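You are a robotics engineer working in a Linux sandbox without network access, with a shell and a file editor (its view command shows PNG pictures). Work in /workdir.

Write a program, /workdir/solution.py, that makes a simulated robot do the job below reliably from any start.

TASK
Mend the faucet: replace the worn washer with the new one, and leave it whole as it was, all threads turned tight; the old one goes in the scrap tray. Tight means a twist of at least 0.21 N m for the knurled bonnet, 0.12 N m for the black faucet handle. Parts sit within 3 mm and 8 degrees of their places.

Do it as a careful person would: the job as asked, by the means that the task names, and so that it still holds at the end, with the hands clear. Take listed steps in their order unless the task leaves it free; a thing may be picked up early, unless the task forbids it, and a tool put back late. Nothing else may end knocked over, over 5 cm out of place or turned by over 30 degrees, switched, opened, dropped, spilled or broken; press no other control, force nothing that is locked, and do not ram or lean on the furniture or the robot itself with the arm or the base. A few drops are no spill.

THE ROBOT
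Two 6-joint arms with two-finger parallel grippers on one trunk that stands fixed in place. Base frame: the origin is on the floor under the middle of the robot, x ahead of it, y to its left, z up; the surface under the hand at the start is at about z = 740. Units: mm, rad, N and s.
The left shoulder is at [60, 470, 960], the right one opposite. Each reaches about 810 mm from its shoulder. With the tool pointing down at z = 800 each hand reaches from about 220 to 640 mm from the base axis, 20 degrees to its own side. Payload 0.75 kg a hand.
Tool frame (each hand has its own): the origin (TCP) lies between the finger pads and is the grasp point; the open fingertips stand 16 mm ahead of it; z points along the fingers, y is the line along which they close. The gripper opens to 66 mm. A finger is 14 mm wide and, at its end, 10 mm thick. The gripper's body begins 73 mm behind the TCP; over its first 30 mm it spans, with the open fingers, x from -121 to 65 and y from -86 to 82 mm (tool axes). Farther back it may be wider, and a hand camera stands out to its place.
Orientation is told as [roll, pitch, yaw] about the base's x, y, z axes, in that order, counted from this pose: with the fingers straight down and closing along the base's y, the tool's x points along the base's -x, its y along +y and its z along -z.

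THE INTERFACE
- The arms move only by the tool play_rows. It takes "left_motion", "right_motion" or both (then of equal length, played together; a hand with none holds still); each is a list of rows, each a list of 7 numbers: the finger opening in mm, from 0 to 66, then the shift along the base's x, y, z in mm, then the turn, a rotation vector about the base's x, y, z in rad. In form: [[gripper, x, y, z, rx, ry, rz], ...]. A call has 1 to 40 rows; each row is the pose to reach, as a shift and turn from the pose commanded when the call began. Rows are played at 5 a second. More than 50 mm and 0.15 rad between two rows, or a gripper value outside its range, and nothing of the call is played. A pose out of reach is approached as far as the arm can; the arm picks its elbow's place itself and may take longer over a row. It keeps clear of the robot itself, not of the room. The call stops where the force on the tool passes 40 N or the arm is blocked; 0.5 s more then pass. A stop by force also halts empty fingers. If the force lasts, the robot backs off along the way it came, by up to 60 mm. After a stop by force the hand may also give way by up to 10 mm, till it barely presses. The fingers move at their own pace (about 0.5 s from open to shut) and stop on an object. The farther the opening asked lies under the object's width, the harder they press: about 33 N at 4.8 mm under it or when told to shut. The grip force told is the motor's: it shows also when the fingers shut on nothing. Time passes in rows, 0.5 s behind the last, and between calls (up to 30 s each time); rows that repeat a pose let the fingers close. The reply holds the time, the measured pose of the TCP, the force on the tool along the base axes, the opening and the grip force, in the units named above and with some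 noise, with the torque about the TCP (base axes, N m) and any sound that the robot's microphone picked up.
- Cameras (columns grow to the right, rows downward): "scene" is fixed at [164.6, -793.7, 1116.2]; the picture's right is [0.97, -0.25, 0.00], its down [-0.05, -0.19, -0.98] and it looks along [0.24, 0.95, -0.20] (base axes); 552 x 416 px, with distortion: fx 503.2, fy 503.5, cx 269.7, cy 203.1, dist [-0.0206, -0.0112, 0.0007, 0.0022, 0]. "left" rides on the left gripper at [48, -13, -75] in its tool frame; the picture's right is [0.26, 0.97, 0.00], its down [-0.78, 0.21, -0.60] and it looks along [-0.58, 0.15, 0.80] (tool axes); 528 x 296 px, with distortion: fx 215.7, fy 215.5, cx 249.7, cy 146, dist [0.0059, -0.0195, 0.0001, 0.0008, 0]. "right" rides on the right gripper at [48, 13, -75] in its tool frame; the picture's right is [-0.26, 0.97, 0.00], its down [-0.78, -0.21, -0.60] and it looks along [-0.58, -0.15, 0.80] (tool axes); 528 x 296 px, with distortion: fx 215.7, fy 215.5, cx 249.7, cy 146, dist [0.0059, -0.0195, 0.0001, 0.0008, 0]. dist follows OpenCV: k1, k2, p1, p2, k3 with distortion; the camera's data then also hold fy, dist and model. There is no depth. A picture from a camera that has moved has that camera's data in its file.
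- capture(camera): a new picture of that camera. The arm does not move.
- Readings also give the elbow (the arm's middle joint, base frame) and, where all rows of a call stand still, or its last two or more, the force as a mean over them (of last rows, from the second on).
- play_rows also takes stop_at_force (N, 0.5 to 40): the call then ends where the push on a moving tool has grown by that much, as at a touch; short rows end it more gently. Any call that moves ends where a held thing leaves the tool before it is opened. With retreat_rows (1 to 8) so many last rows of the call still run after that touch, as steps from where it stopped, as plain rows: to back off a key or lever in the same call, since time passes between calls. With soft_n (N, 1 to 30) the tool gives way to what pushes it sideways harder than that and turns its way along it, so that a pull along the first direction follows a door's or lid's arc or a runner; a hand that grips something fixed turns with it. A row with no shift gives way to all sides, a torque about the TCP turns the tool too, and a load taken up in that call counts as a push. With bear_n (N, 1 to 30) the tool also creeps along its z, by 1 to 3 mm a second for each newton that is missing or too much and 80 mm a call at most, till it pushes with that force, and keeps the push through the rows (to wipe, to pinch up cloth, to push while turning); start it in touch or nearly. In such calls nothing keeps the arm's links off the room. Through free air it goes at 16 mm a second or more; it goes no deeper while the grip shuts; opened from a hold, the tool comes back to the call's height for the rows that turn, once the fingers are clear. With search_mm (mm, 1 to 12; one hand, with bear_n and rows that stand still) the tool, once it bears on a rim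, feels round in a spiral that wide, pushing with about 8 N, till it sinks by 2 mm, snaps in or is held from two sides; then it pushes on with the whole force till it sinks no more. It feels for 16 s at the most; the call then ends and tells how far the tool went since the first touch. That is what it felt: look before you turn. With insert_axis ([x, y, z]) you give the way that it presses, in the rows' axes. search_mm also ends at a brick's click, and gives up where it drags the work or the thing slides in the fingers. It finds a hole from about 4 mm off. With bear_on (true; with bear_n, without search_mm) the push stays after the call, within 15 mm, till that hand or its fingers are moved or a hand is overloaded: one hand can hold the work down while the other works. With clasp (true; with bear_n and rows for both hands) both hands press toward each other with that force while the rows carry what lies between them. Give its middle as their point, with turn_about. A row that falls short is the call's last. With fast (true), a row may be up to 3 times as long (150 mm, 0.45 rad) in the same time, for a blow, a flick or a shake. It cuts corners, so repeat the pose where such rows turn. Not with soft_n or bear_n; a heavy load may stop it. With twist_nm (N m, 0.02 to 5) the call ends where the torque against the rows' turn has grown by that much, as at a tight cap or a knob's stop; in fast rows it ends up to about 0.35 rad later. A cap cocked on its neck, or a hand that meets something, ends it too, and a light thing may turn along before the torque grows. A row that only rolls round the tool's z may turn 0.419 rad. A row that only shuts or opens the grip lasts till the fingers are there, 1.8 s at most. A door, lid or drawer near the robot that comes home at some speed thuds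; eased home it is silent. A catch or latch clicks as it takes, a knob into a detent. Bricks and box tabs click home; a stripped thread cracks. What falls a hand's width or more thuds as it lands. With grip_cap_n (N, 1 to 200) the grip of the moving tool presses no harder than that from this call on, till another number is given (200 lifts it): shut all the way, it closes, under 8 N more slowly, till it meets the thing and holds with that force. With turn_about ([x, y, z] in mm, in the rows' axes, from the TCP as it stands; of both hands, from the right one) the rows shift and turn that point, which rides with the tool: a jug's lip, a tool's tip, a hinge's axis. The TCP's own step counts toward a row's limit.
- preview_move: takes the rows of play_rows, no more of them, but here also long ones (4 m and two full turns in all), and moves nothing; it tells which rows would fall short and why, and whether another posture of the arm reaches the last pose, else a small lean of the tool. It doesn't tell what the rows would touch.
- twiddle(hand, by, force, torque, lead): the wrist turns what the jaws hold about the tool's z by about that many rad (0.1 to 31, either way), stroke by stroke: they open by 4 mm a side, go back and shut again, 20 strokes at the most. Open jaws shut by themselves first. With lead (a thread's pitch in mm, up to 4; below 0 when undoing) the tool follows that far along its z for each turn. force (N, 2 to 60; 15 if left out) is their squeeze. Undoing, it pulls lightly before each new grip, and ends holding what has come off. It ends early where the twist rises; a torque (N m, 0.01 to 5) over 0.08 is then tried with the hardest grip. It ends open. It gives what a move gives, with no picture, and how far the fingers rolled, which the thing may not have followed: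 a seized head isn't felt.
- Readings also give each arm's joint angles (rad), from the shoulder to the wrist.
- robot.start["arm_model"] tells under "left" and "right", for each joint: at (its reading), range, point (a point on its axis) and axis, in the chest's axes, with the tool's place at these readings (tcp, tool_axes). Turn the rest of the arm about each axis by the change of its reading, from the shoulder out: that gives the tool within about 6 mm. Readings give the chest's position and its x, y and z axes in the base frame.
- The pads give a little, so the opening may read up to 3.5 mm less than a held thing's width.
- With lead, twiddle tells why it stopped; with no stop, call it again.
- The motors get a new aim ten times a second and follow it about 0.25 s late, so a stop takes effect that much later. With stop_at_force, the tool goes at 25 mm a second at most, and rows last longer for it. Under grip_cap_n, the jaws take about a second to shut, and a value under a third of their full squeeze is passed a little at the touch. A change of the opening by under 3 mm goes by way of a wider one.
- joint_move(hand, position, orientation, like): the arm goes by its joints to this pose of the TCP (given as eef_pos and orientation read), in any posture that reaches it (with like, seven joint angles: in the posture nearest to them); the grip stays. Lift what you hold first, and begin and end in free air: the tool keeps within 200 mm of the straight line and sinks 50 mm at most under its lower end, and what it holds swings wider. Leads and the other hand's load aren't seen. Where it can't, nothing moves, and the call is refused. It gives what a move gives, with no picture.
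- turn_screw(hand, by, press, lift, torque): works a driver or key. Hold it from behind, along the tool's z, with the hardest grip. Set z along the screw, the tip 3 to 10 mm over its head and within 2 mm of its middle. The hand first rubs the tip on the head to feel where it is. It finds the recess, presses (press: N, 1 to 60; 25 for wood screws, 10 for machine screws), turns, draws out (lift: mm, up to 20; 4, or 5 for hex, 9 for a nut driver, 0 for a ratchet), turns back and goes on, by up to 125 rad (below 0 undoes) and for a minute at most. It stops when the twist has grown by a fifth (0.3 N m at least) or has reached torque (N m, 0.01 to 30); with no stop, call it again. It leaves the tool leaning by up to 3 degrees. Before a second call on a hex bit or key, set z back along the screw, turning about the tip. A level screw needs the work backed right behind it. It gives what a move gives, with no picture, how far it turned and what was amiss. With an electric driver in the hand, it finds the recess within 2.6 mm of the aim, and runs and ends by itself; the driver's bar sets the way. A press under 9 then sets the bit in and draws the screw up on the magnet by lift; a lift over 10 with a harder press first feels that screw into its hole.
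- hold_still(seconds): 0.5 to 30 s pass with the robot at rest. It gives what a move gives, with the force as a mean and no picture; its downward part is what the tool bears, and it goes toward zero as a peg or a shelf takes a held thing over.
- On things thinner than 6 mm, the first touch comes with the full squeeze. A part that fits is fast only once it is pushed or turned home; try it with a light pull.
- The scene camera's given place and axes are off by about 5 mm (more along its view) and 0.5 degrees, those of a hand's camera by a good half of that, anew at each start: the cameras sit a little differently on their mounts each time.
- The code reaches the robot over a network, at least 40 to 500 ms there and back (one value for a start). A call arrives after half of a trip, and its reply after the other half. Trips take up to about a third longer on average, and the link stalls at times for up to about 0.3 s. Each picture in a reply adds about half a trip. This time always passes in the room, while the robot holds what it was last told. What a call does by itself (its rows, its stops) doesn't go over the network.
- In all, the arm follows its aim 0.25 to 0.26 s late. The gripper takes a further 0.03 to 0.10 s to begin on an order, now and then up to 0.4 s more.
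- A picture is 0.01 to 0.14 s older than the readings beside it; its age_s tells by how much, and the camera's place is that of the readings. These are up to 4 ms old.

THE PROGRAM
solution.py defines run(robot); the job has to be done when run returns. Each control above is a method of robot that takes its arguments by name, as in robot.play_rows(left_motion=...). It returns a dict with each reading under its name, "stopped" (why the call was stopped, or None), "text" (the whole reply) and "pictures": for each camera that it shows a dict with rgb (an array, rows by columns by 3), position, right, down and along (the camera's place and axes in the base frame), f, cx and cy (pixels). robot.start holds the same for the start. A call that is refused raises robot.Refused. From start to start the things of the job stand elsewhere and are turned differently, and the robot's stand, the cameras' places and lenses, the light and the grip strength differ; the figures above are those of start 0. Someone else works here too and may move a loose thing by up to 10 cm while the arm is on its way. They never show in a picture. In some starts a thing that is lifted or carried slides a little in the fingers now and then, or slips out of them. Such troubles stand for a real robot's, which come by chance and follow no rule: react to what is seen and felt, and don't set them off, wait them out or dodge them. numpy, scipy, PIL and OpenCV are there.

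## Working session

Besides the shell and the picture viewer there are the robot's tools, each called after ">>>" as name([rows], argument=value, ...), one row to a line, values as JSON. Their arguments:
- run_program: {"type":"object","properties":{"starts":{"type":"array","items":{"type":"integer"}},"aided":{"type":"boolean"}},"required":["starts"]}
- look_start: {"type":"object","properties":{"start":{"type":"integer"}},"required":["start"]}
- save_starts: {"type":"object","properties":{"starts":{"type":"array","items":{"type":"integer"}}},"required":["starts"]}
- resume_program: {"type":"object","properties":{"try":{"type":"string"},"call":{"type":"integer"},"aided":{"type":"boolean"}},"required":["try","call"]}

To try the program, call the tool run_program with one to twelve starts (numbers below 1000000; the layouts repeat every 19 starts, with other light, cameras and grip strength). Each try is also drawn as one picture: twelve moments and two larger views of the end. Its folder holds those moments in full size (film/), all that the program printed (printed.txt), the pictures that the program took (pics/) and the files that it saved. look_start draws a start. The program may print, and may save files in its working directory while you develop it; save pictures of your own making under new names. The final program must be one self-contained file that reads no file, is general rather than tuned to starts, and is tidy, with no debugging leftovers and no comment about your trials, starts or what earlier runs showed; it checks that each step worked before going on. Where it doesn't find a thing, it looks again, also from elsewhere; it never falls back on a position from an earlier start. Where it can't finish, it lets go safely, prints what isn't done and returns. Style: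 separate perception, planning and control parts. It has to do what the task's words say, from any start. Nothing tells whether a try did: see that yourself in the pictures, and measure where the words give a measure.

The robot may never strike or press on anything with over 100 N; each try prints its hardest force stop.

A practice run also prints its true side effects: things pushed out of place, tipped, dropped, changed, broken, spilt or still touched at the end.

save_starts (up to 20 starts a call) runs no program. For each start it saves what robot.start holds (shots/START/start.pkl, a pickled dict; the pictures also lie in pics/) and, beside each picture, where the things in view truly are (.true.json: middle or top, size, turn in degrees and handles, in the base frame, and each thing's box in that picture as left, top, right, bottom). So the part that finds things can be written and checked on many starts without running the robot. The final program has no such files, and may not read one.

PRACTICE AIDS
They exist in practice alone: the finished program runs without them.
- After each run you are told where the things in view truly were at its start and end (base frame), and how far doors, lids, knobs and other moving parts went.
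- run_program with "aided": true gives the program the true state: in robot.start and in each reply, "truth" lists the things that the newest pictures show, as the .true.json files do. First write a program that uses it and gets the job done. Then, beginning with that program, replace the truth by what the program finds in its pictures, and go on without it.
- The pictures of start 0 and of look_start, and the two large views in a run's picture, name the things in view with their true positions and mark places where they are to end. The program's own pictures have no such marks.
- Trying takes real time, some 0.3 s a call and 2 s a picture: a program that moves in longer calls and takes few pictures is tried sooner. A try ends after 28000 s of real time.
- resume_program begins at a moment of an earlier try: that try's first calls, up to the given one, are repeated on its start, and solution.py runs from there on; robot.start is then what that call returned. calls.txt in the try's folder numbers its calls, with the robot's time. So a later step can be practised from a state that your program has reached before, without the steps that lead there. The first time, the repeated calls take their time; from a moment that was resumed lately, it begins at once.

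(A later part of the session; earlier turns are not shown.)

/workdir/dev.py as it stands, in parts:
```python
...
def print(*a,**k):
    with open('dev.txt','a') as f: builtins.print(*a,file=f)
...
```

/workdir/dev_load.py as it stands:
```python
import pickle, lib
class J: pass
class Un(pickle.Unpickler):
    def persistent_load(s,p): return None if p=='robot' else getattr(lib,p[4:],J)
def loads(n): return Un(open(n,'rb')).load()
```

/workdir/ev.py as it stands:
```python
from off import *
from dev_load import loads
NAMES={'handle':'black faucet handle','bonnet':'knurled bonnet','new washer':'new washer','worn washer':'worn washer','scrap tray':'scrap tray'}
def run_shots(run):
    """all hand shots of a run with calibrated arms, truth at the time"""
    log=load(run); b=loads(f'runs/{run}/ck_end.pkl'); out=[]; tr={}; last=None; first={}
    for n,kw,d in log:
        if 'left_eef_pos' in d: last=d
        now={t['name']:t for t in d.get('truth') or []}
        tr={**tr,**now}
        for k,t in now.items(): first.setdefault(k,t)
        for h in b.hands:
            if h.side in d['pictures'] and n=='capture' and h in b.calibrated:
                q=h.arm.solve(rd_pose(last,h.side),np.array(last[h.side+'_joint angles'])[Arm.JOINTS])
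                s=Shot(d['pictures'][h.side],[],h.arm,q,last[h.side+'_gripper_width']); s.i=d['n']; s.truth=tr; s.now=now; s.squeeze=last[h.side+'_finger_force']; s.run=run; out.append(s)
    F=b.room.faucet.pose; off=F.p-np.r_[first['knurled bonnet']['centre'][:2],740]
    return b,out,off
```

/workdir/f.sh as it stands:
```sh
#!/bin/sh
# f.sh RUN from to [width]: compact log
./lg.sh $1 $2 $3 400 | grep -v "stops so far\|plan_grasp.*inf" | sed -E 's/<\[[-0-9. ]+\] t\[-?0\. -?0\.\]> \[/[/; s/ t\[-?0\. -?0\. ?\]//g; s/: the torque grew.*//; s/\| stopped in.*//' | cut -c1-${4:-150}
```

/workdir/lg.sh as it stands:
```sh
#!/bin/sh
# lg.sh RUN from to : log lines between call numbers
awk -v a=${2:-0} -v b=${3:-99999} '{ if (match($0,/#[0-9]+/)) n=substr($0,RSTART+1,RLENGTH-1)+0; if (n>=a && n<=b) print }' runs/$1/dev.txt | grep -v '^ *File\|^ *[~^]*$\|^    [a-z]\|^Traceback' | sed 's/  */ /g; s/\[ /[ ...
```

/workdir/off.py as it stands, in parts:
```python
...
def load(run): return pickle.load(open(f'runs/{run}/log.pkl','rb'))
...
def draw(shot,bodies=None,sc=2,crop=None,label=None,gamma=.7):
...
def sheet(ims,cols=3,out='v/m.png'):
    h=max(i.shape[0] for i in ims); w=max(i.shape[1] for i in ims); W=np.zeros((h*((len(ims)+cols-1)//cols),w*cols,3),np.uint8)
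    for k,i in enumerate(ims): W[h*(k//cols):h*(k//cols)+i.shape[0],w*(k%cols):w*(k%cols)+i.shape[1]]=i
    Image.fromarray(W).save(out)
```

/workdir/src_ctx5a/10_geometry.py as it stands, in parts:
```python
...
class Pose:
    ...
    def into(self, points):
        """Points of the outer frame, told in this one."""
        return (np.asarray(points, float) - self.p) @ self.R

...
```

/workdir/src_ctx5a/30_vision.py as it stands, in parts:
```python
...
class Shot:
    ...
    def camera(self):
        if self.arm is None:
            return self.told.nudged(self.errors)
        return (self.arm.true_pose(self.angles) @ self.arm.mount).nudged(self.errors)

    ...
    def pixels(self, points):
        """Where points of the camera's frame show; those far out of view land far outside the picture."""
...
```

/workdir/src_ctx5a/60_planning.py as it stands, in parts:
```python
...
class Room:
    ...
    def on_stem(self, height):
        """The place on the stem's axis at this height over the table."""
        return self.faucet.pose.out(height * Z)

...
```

```bash
cd /workdir && echo == 3; ./f.sh 016_start3 44 112 170 | grep -v "plan_"; echo == 16; ./f.sh 016_start16 44 400 130| grep -v "roll\|plan_\|comes_free() -> False\|grip_on_stem.*True\|lay_aside()\|back_off()\|is_bare.*True\|free_place" | head -120
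```

```text
== 3
 #48 grip_on_stem(handle 140.00 -2.75) -> True at<[501.2 -158.5 916. ] t[0.4 -0. ]> w26.3 f33 F[4.7, 2.0, -0.4]
 #49 roll 5.50 went 5.49 dz 0.9 twist 0.05 
 #51 comes_free() -> False at<[500.6 -158.2 917.1] t[-0.3 -0.1]> w26.3 f33 F[-16.8, -11.9, -7.3]
 #56 grip_on_stem(handle 141.41 -2.75) -> True at<[501.3 -157.9 917.4] t[-0.1 0. ]> w26.3 f33 F[0.0, -0.5, -0.4]
 #57 roll 5.50 went 5.49 dz 1.4 twist 0.06 
 #59 comes_free() -> False at<[501.1 -158. 918.8] t[-0.3 -0. ]> w26.3 f33 F[1.4, -0.4, -0.6]
 #62 grip_on_stem(handle 142.82 -2.75) -> True at<[501.4 -157.6 919.1] t[-0.1 0.2]> w26.2 f32 F[3.0, 1.4, 0.1]
 #63 roll 5.50 went 5.48 dz 1.3 twist 0.05 
 #65 comes_free() -> False at<[501.5 -158.1 920.5] t[0.1 0.1]> w26.2 f33 F[4.1, 2.5, -1.3]
 #68 grip_on_stem(handle 144.23 -2.75) -> True at<[501.3 -157.9 920.7] t[0. 0.2]> w26.3 f33 F[-7.2, -5.1, -0.3]
 #69 roll 5.50 went 5.49 dz 0.9 twist -0.01 
 #71 comes_free() -> False at<[500.9 -158. 925.4] t[-0.2 0. ]> w26.3 f33 F[-12.0, -8.2, -5.0]
 #76 grip_on_stem(handle 144.70 -2.75) -> True at<[500.8 -157.8 922.2] t[-0.2 0.1]> w26.1 f33 F[-11.2, -7.5, 0.9]
 #77 roll 5.50 went 5.49 dz -0.1 twist -0.01 
 #79 comes_free() -> False at<[500.8 -157.2 925. ] t[0.1 0.3]> w26.1 f33 F[11.8, 8.4, 3.1]
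 #83 grip_on_stem(handle 144.70 -2.75) -> True at<[500.5 -157.7 920. ] t[0.1 0.2]> w26.2 f33 F[-6.2, -3.6, 0.2]
 #84 roll 5.50 went 5.49 dz 0.4 twist -0.01 
 #86 comes_free() -> False at<[500.1 -157.6 923.2] t[0. -0.1]> w26.2 f33 F[11.2, 8.3, 2.8]
 #90 grip_on_stem(handle 144.70 -2.75) -> True at<[501. -158.8 920.2] t[-0. -0.5]> w25.9 f33 F[5.2, 2.5, 0.7]
 #91 roll 5.50 went 5.07 dz -0.1 twist -0.01 stopped in row 19 (right hand): the force on the tool passed its limit at 40 N (the readings are from after the stop); the co
 #94 !! comes_free the right hand has been stopped on its way
 #94 !! take_off the right hand has been stopped on its way
Trouble: the right hand has been stopped on its way.
#94 back_off()
 #95 leave_stem()
#97 free_place(handle (right))
 #99 is_bare([371.28 -218.66 740.79] 35 0.70) -> True 
#99 free_place -> [371.28 -218.66 740.79] 
#99 take_off(handle)
 #108 grip_on_stem(handle 140.00 -2.75) -> True at<[501.5 -157.4 916.1] t[-0.3 -0.1]> w26.1 f33 F[0.4, 1.5, 0.1]
 #109 roll 5.50 went 5.49 dz 0.9 twist -0.00 
 #110 comes_free() -> True at<[501.7 -157.2 922.9] t[-0.4 -0.2]> w26.1 f33 F[-6.2, -4.2, -3.2]
 #110 leave_stem()
#112 set_down(right [371.28 -218.66 740.79])
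== 16
 #74 comes_free() -> True at<[415.1 -13.6 929.7] t[0.3 0.7]> w25.8 f33 F[-7.1, -7.1, -3.4]
 #74 leave_stem()
#76 set_down(right [402.95 -164.28 739.7 ])
 #79 spot_held(handle <[0.3 0. -33. ] t[0.6 0. ]>) -> held<[1.9 -0. -35.4] t[0.8 0.6]> sup 0.78
 #84 sink(right <[404.3 -164. 762.3] t[-0.8 0.6]>) -> 10.25 at<[406.1 -163.8 772.6] t[-0.6 0.7]> w25.8 f32 F[-7.0, -5.0, 0.3]
CK remove_handle 86
#88 take_off(bonnet)
 #128 comes_free() -> True at<[415.3 -14.3 870.1] t[-0.1 0.2]> w28.5 f33 F[12.0, 17.3, 0.6]
 #128 leave_stem()
 #131 !! leave_stem the right hand has been stopped on its way
 #131 !! take_off the right hand has been stopped on its way
Trouble: the right hand has been stopped on its way.
 #131 leave_stem()
 #137 set_down(right [297.39 -223.27 739.7 ])
 #139 spot_held(bonnet <[-0. 0. 7.2]>) -> held<[1.6 -0.3 21.1] t[-1.5 -0.3]> sup 0.78
 #139 is_bare([297.39 -223.27 739.7 ] 30 0) -> False 
 #139 !! set_down the place for the bonnet is no longer free
 #139 !! lay_aside the place for the bonnet is no longer free
Trouble: the place for the bonnet is no longer free.
 #142 set_down(right [283.24 -133.13 739.7 ])
 #144 spot_held(bonnet <[1.6 -0.3 21.1] t[-1.5 -0.3]>) -> held<[1.6 -0.1 21.2] t[-1.1 -0.1]> sup 0.78
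 #148 sink(right <[283.3 -131.9 760.7] t[0.3 1. ]>) -> 9.78 at<[283.8 -130.7 770.4] t[0.4 1.3]> w28.4 f33 F[-0.2, -1.0, 8.2]
CK remove_bonnet 150
#150 find(scrap tray)
 #152 spot(scrap tray [361.63 -43.17 741.44] 130) -> body<[363.3 -40.5 740.9]> score 0.95
#152 take_off(worn washer)
 #158 comes_free() -> True at<[414.5 -14.4 874.4] t[-0.2 -0.1]> w18.4 f33 F[-5.5, -6.7, -3.1]
 #158 leave_stem()
#160 drop_in_tray()
 #162 spot(scrap tray [363.34 -40.53 740.94] 40) -> None score 0.51
 #162 find(scrap tray)
 #164 spot(scrap tray [363.34 -40.53 740.94] 130) -> body<[359.3 -43.5 741.1]> score 0.95
 #166 spot(scrap tray [359.32 -43.49 741.08] 40) -> None score 0.47
 #166 find(scrap tray)
 #168 spot(scrap tray [359.32 -43.49 741.08] 130) -> body<[359.2 -42.3 740.4]> score 0.96
 #170 spot(scrap tray [359.21 -42.33 740.38] 40) -> None score 0.50
 #170 find(scrap tray)
 #172 spot(scrap tray [359.21 -42.33 740.38] 130) -> body<[359.4 -42.3 739.8]> score 0.98
 #174 spot(scrap tray [359.45 -42.32 739.76] 40) -> None score 0.51
 #174 find(scrap tray)
 #176 spot(scrap tray [359.45 -42.32 739.76] 130) -> body<[358.9 -42.3 740.5]> score 0.97
 #176 !! drop_in_tray the tray does not stay where it is seen
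Trouble: the tray does not stay where it is seen.
#176 drop_in_tray()
 #178 spot(scrap tray [358.87 -42.31 740.48] 40) -> None score 0.46
 #178 find(scrap tray)
 #180 spot(scrap tray [358.87 -42.31 740.48] 130) -> body<[359.2 -42.3 740.2]> score 0.97
 #182 spot(scrap tray [359.18 -42.32 740.17] 40) -> None score 0.52
 #182 find(scrap tray)
 #184 spot(scrap tray [359.18 -42.32 740.17] 130) -> body<[361.7 -43.8 739.7]> score 0.90
 #186 spot(scrap tray [361.7 -43.81 739.72] 40) -> None score 0.50
 #186 find(scrap tray)
 #188 spot(scrap tray [361.7 -43.81 739.72] 130) -> body<[359.5 -42. 740.6]> score 0.91
 #190 spot(scrap tray [359.53 -41.98 740.61] 40) -> None score 0.50
 #190 find(scrap tray)
 #192 spot(scrap tray [359.53 -41.98 740.61] 130) -> body<[359.4 -42. 740.5]> score 0.98
 #192 !! drop_in_tray the tray does not stay where it is seen
Trouble: the tray does not stay where it is seen.
#192 drop_in_tray()
 #194 spot(scrap tray [359.42 -42.02 740.49] 40) -> None score 0.52
 #194 find(scrap tray)
 #196 spot(scrap tray [359.42 -42.02 740.49] 130) -> body<[359.5 -41.8 740.3]> score 0.97
 #198 spot(scrap tray [359.48 -41.77 740.35] 40) -> body<[359.7 -41.3 742.9]> score 0.53
 #201 sink(right <[334. -49.1 768.7] t[11. 2.8]>) -> -1.66 at<[333.4 -49.8 767. ] t[10.9 2.7]> w18.4 f33 F[-1.3, -2.2, -1.0]
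#203 is_scrapped()
 #205 spot(scrap tray [359.73 -41.35 742.94] 130) -> body<[363. -41.3 741.5]> score 0.91
#205 is_scrapped -> True 
CK scrap_worn washer 205
#205 fetch(new washer)
 #205 find(new washer)
 #207 spot(new washer [381.77 180.83 743.76] 130) -> body<[372.4 166.7 755.8]> score 0.78
 #207 pick(left new washer)
 #208 calibrate(left)
 #222 calibrate -> None [414.38 -14.38 739.7 ] [-0.13 0.36 -0.1 -0.69 0.07 -0.96] [0.62 0.68 -6.58] sup 0.75
 #225 spot(new washer [372.38 166.71 755.77] 45) -> body<[356.9 174.5 756.7]> score 0.85
 #227 spot(new washer [356.88 174.5 756.67] 45) -> body<[356.4 174.3 756.5]> score 0.85
 #231 sink(left <[356.4 174.3 769. ]>) -> 0.43 at<[355.8 175.6 769.5] t[0. 0.1]> w43.0 f0 F[-1.2, 1.0, -3.6]
 #234 spot_held(new washer <[-1.3 0. 13.1]>) -> held<[-1.6 -0. 13.5] t[-0.3 0. ]> sup 0.48
 #236 set_down(left [270.25 77. 739.7 ])
 #238 spot_held(new washer <[-1.6 -0. 13.5] t[-0.3 0. ]>) -> held<[-1.8 -0.1 13.9] t[-0.1 0.1]> sup 0.48
 #242 sink(left <[270.1 78.8 747.6] t[0.1 -0.1]>) -> 9.57 at<[270.9 77.3 757.2] t[0.3 -0.6]> w19.5 f33 F[-2.5, 5.0, 2.8]
 #245 find(new washer)
 #247 spot(new washer [271.12 75.4 743.7 ] 130) -> body<[285.4 69.9 744.3]> score 0.80
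 #247 pick(right new washer)
 #250 spot(new washer [285.39 69.94 744.25] 45) -> body<[285.2 69. 744.6]> score 0.83
 #255 sink(right <[285.2 69. 757.1]>) -> 0.55 at<[284.9 68.3 757.7] t[0.1 0.1]> w42.3 f0 F[-4.6, -10.7, 0.8]
 #258 spot_held(new washer <[-0.3 0. 13.2] t[-0.1 0. ]>) -> held<[-1.1 -0.1 13. ] t[-0.7 -0. ]> sup 0.49
#258 put_on()
 #260 spot_held(new washer <[-1.1 -0.1 13. ] t[-0.7 -0. ]>) -> held<[-0.8 -0. 12.5] t[-1.1 -0. ]> sup 0.49
 #264 spot_held(new washer <[-0.8 -0. 12.5] t[-1.1 -0. ]>) -> held<[-1. 0. 12.6] t[-0.7 -0.3]> sup 0.49
 #277 sink(right <[413.6 -15.3 865.3] t[0.7 0.4]>) -> 34.07 at<[414. -14.5 899.4] t[0.7 0.6]> w18.8 f33 F[8.2, 10.7, 5.1]
 #279 spot_held(new washer <[-1. 0. 12.6] t[-0.7 -0.3]>) -> held<[-0.8 -0. 12.4] t[-1. -0.2]> sup 0.49
 #290 sink(right <[413.7 -15.2 865. ] t[0.8 0.7]>) -> 4.52 at<[414. -14.9 869.6] t[0.9 0.9]> w18.8 f33 F[-1.2, -1.1, 0.5]
#291 leave_stem()
#294 is_seated(new washer)
 #296 height_over_seat(new washer <[414.4 -14.4 739.7]>) -> 0.05 sup 0.63
#296 is_seated -> True 
CK install_new washer 296
#296 fetch(bonnet)
 #296 find(bonnet)
 #298 spot(bonnet [283.81 -131.82 749.45] 130) -> body<[284.3 -131.4 748.5]> score 0.82
 #298 pick(right bonnet)
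 #301 spot(bonnet [284.34 -131.37 748.55] 45) -> body<[283.8 -132.7 747.5]> score 0.90
 #305 sink(right <[283.8 -132.7 754.8]>) -> 0.68 at<[283.2 -133.1 755.5] t[0.1 0.1]> w52.1 f0 F[-1.8, -4.2, -1.4]
 #308 spot_held(bonnet <[-1.2 0. 8.1] t[0.1 0. ]>) -> held<[-0.8 -0.3 6.3] t[0.3 0.5]> sup 0.67
#308 put_on()
 #310 spot_held(bonnet <[-0.8 -0.3 6.3] t[0.3 0.5]>) -> held<[-0.4 -0.3 5.7] t[-0.2 0.9]> sup 0.67
 #314 spot_held(bonnet <[-0.4 -0.3 5.7] t[-0.2 0.9]>) -> held<[-0.6 -0.4 5.9] t[0.1 0.8]> sup 0.67
 #328 sink(right <[413.8 -14.6 860.2] t[-0.7 0.4]>) -> 2.62 at<[414.4 -14.5 862.8] t[-0.4 0.6]> w28.3 f33 F[-9.7, -11.7, -1.8]
#329 tighten(bonnet)
 #360 !! grip_on_stem the right hand has been stopped on its way
 #360 !! tighten the right hand has been stopped on its way
Trouble: the right hand has been stopped on its way.
Trouble: the right hand has been stopped on its way.
#376 tighten(bonnet)
```

```bash
cd /workdir && cat > t31.py <<'E'
from ev import *
ims=[]
for run,n in (('016_start6',449),('014_start2',254),('014_start14',189)):
    b,S,off=run_shots(run)
    s=[s for s in S if s.i==n][0]; s.bodies=[b.room.faucet,s.fingers]
    u=s.pixels(s.camera.into(b.room.on_stem(135))).astype(int)
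    ims.append(draw(s,[],6,(u[0]-35,max(u[1]-45,0),u[0]+35,u[1]+55),gamma=.9))
sheet(ims,3)
E
OMP_NUM_THREADS=1 python t31.py
```

```text
(no output)
```

View /workdir/v/m.png

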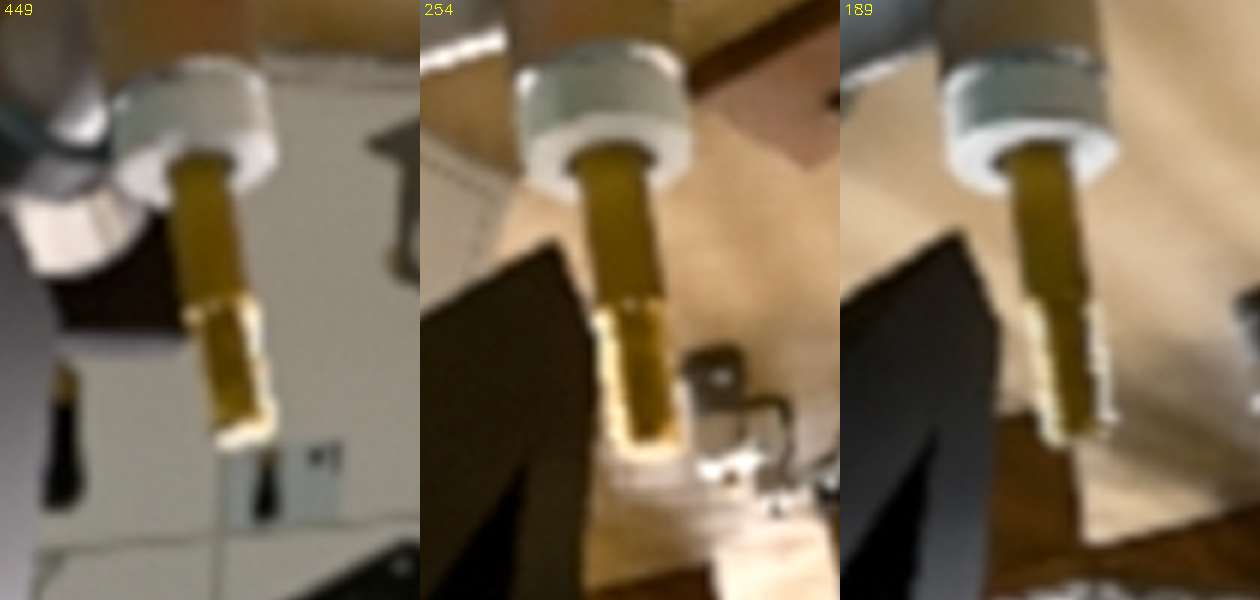

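```bash
cd /workdir && ./f.sh 016_start16 92 139 170 | grep -v "plan_"; python - <<'E'
import pickle,numpy as np
L=pickle.load(open('runs/016_start16/log.pkl','rb'))
for n,kw,d in L[126:135]+L[356:366]:
    if 'right_eef_pos' in d: print(d['n'],n,len(kw.get('right_motion',[])),np.round(kw['right_motion'][-1][:4],1) if 'right_motion' in kw else '',d.get('right_eef_pos'),d['right_wrist_force'],d['right_gripper_width'],(d['stopped'] or '')[:60])
E
echo; ./f.sh 016_start16 350 385 170; echo == 8;  ./f.sh 016_start8 250 330 | grep "spot(\|!!"
```

```text
 #96 grip_on_stem(bonnet 104.00 -2.75) -> True at<[414.5 -14. 859. ] t[0.1 0.2]> w27.9 f33 F[-15.0, -19.4, -0.1]
 #97 roll 5.50 went 5.49 dz 1.2 twist 0.04 
 #99 comes_free() -> False at<[414.6 -14. 860.2] t[-0.5 -0.1]> w27.9 f33 F[9.6, 12.3, 2.7]
 #107 grip_on_stem(bonnet 105.14 -2.75) -> True at<[414.3 -15. 862.2] t[-0.8 0.7]> w28.6 f33 F[11.6, 16.0, 4.3]
 #108 roll 5.50 went 5.49 dz 0.5 twist 0.07 
 #110 comes_free() -> False at<[413.5 -15. 864.2] t[-0.8 0.4]> w28.2 f33 F[15.7, 19.7, 5.0]
 #118 grip_on_stem(bonnet 106.28 -2.75) -> True at<[414.4 -15.4 861.7] t[-0.7 0.4]> w28.0 f32 F[6.8, 9.5, 3.6]
 #119 roll 5.50 went 5.49 dz 0.9 twist 0.04 
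 #121 comes_free() -> False at<[413.6 -15. 862.6] t[-0.7 0.3]> w27.7 f32 F[14.8, 18.6, 5.0]
 #126 grip_on_stem(bonnet 107.42 -2.75) -> True at<[414.7 -14.3 865.6] t[-0.5 0.2]> w28.5 f33 F[13.6, 16.8, 7.8]
 #127 roll 5.50 went 5.50 dz 0.5 twist -0.00 
 #128 comes_free() -> True at<[415.3 -14.3 870.1] t[-0.1 0.2]> w28.5 f33 F[12.0, 17.3, 0.6]
 #128 leave_stem()
 #131 !! leave_stem the right hand has been stopped on its way
 #131 !! take_off the right hand has been stopped on its way
Trouble: the right hand has been stopped on its way.
#131 back_off()
 #131 leave_stem()
#134 lay_aside()
 #134 free_place(bonnet (right))
 #137 is_bare([297.39 -223.27 739.7 ] 35 0.30) -> True 
 #137 free_place -> [297.39 -223.27 739.7 ] 
 #137 set_down(right [297.39 -223.27 739.7 ])
 #139 spot_held(bonnet <[-0. 0. 7.2]>) -> held<[1.6 -0.3 21.1] t[-1.5 -0.3]> sup 0.78
 #139 is_bare([297.39 -223.27 739.7 ] 30 0) -> False 
 #139 !! set_down the place for the bonnet is no longer free
 #139 !! lay_aside the place for the bonnet is no longer free
Trouble: the place for the bonnet is no longer free.
#139 back_off()
126 play_rows 2 [0. 0. 0. 0.] [403.9, -18.1, 867.9] [13.6, 16.8, 7.8] 28.5 
127 play_rows 19 [0. 0. 0. 0.] [404.2, -18.0, 868.4] [-12.5, -16.4, -0.5] 28.5 
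128 play_rows 6 [ 0.   0.4 -0.1  9.5] [404.5, -18.1, 872.4] [12.0, 17.3, 0.6] 28.5 
129 play_rows 12 [ 0.  -0.2 -0.9 46.7] [404.3, -18.4, 922.5] [-14.1, -17.1, -4.3] 28.5 
130 play_rows 8 [  0.  -34.4 -44.1  12. ] [400.4, -23.4, 917.2] [-16.3, -20.3, -5.2] 28.5 stopped in row 3 (right hand): the force on the tool passed 
131 joint_move 0  [400.4, -23.4, 917.2] [-7.9, -9.6, -2.7] 28.5 
132 play_rows 6 [ 0.  -0.1 -0.2 12.8] [399.5, -24.6, 926.3] [-7.2, -9.4, -4.2] 28.5 
133 play_rows 4 [0. 0. 0. 0.] [400.6, -24.1, 929.2] [2.8, 2.8, 1.5] 28.5 
134 play_rows 8 [  0.  -33.9 -44.3  12. ] [366.8, -68.7, 938.5] [-2.4, -2.4, -3.6] 28.4 
356 play_rows 6 [42.3 -1.5  0.7 -0.3] [431.8, -38.3, 866.2] [17.2, 7.1, 1.7] 42.7 
357 play_rows 6 [42.3 -1.4  0.7 -0. ] [432.1, -38.2, 866.1] [13.1, 1.2, -1.6] 42.8 
358 play_rows 6 [42.3 -1.7  0.5 -0.4] [431.9, -38.2, 866.1] [32.0, 21.6, 1.9] 42.8 
359 play_rows 6 [42.3 -1.6  0.6 -0.2] [432.3, -38.6, 866.0] [-8.0, -9.1, -2.5] 43.1 stopped in row 2 (right hand): the force on the tool passed 
360 joint_move 0  [432.1, -39.0, 866.1] [13.0, 10.0, 1.3] 42.8 
361 play_rows 2 [56.8  0.   0.   0. ] [431.8, -39.1, 865.8] [14.8, 11.7, 1.3] 56.7 
362 play_rows 2 [48.3  0.   0.   0. ] [430.2, -35.9, 865.7] [1.5, 0.0, -4.8] 48.7 
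363 play_rows 22 [ 48.3 -65.9 -20.7  65.7] [383.0, -27.1, 888.4] [-0.8, -0.7, -1.6] 50.1 stopped in row 13 (right hand): the force on the tool passed
364 joint_move 0  [382.7, -27.7, 888.7] [0.1, -5.3, -3.6] 50.8 
365 play_rows 2 [64.8  0.   0.   0. ] [367.6, -18.5, 888.7] [0.3, 1.3, -0.2] 64.5 

 #360 !! grip_on_stem the right hand has been stopped on its way
 #360 !! tighten the right hand has been stopped on its way
Trouble: the right hand has been stopped on its way.
#360 back_off()
Trouble: the right hand has been stopped on its way.
#364 back_off()
#376 tighten(bonnet)
 #383 grip_on_stem(bonnet 105.90 2.75) -> True at<[414.2 -14. 863.4] t[0.4 -0.4]> w28.2 f33 F[-8.6, -10.4, -0.5]
 #385 roll -5.50 went -5.49 dz -2.0 twist -0.08 
== 8
 #253 spot(bonnet [325.26 70.15 741.62] 200) -> None score 0.42
 #255 spot(bonnet [435.41 20.49 741.62] 200) -> None score 0.24
 #257 spot(bonnet [355.81 -109.76 741.62] 200) -> body<[327. 10.7 751.3]> score 0.34
 #259 spot(bonnet [326.97 10.72 751.33] 130) -> None score 0.32
 #261 spot(bonnet [326.97 10.72 751.33] 130) -> None score 0.32
 #263 spot(bonnet [444.96 170.52 741.62] 200) -> body<[334.2 7.1 751.2]> score 0.82
 #265 spot(bonnet [334.22 7.09 751.21] 130) -> None score 0.35
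 #267 spot(bonnet [334.22 7.09 751.21] 130) -> None score 0.30
 #269 spot(bonnet [535.29 60.79 741.62] 200) -> None score 0.31
 #271 spot(bonnet [436.21 -239.51 741.62] 200) -> None score 0.33
 #273 spot(bonnet [326.36 -289.85 741.62] 200) -> None score 0.30
 #275 spot(bonnet [536.33 -279.21 741.62] 200) -> None score 0.45
 #277 spot(bonnet [446.6 -369.48 741.62] 200) -> None score 0.51
 #277 !! find the bonnet is not to be found
 #277 !! fetch the bonnet is not to be found
 #280 spot(bonnet [436.21 -239.51 741.62] 200) -> None score 0.37
 #282 spot(bonnet [435.41 20.49 741.62] 200) -> None score 0.20
 #284 spot(bonnet [355.81 -109.76 741.62] 200) -> None score 0.29
 #286 spot(bonnet [535.29 60.79 741.62] 200) -> None score 0.35
 #288 spot(bonnet [536.33 -279.21 741.62] 200) -> None score 0.44
 #290 spot(bonnet [325.26 70.15 741.62] 200) -> None score 0.39
 #292 spot(bonnet [326.36 -289.85 741.62] 200) -> None score 0.30
 #294 spot(bonnet [444.96 170.52 741.62] 200) -> body<[333.7 6.3 751.2]> score 0.77
 #296 spot(bonnet [333.66 6.29 751.17] 130) -> None score 0.28
 #298 spot(bonnet [333.66 6.29 751.17] 130) -> None score 0.27
 #300 spot(bonnet [446.6 -369.48 741.62] 200) -> None score 0.49
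 #303 spot(bonnet [436.21 -239.51 741.62] 200) -> None score 0.12
 #305 spot(bonnet [435.41 20.49 741.62] 200) -> None score 0.18
 #307 spot(bonnet [355.81 -109.76 741.62] 200) -> None score 0.17
 #309 spot(bonnet [535.29 60.79 741.62] 200) -> None score 0.21
 #311 spot(bonnet [536.33 -279.21 741.62] 200) -> None score 0.22
 #313 spot(bonnet [325.26 70.15 741.62] 200) -> None score 0.66
 #315 spot(bonnet [326.36 -289.85 741.62] 200) -> None score 0.22
 #317 spot(bonnet [444.96 170.52 741.62] 200) -> None score 0.89
 #319 spot(bonnet [446.6 -369.48 741.62] 200) -> None score 0.16
 #319 !! find the bonnet is not to be found
 #319 !! fetch the bonnet is not to be found
 #322 spot(bonnet [436.21 -239.51 741.62] 200) -> None score 0.18
 #324 spot(bonnet [435.41 20.49 741.62] 200) -> None score 0.11
 #326 spot(bonnet [355.81 -109.76 741.62] 200) -> None score 0.21
 #328 spot(bonnet [535.29 60.79 741.62] 200) -> None score 0.23
 #330 spot(bonnet [536.33 -279.21 741.62] 200) -> None score 0.24
```

```bash
cd /workdir && ls && wc -l src/*.py
```

```text
ba0.py
build.py
common.py
dev.py
dev_load.py
devbase.py
dims.json
dims.py
ed.py
edge0.py
ev.py
f.sh
fit0.py
fits.pkl
fric.py
held.py
kin0.py
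lg.sh
lib.py
lib_ctx2.py
mont.py
off.py
old_parts.py
pics
plot.py
pv.py
runs
shots
solution.py
src
src_ctx2
src_ctx4a
src_ctx5a
start0
t1.py
t10.py
t11.py
t12.py
t13.py
t14.py
t15.py
t16.py
t17.py
t18.py
t19.py
t2.py
t20.py
t21.py
t22.py
t23.py
t24.py
t25.py
t26.py
t27.py
t28.py
t29.py
t3.py
t30.py
t31.py
t4.py
t5.py
t6.py
t7.py
t8.py
t9.py
v
views0.pkl
views1.pkl
x0.py
x1.py
x2.py
x3.py
x4.py
x5.py
x6.py
  187 src/10_geometry.py
  177 src/20_shapes.py
  113 src/25_parts.py
  308 src/30_vision.py
  138 src/40_finding.py
  187 src/50_control.py
  216 src/60_planning.py
  383 src/70_skills.py
   81 src/80_job.py
 1790 total
```

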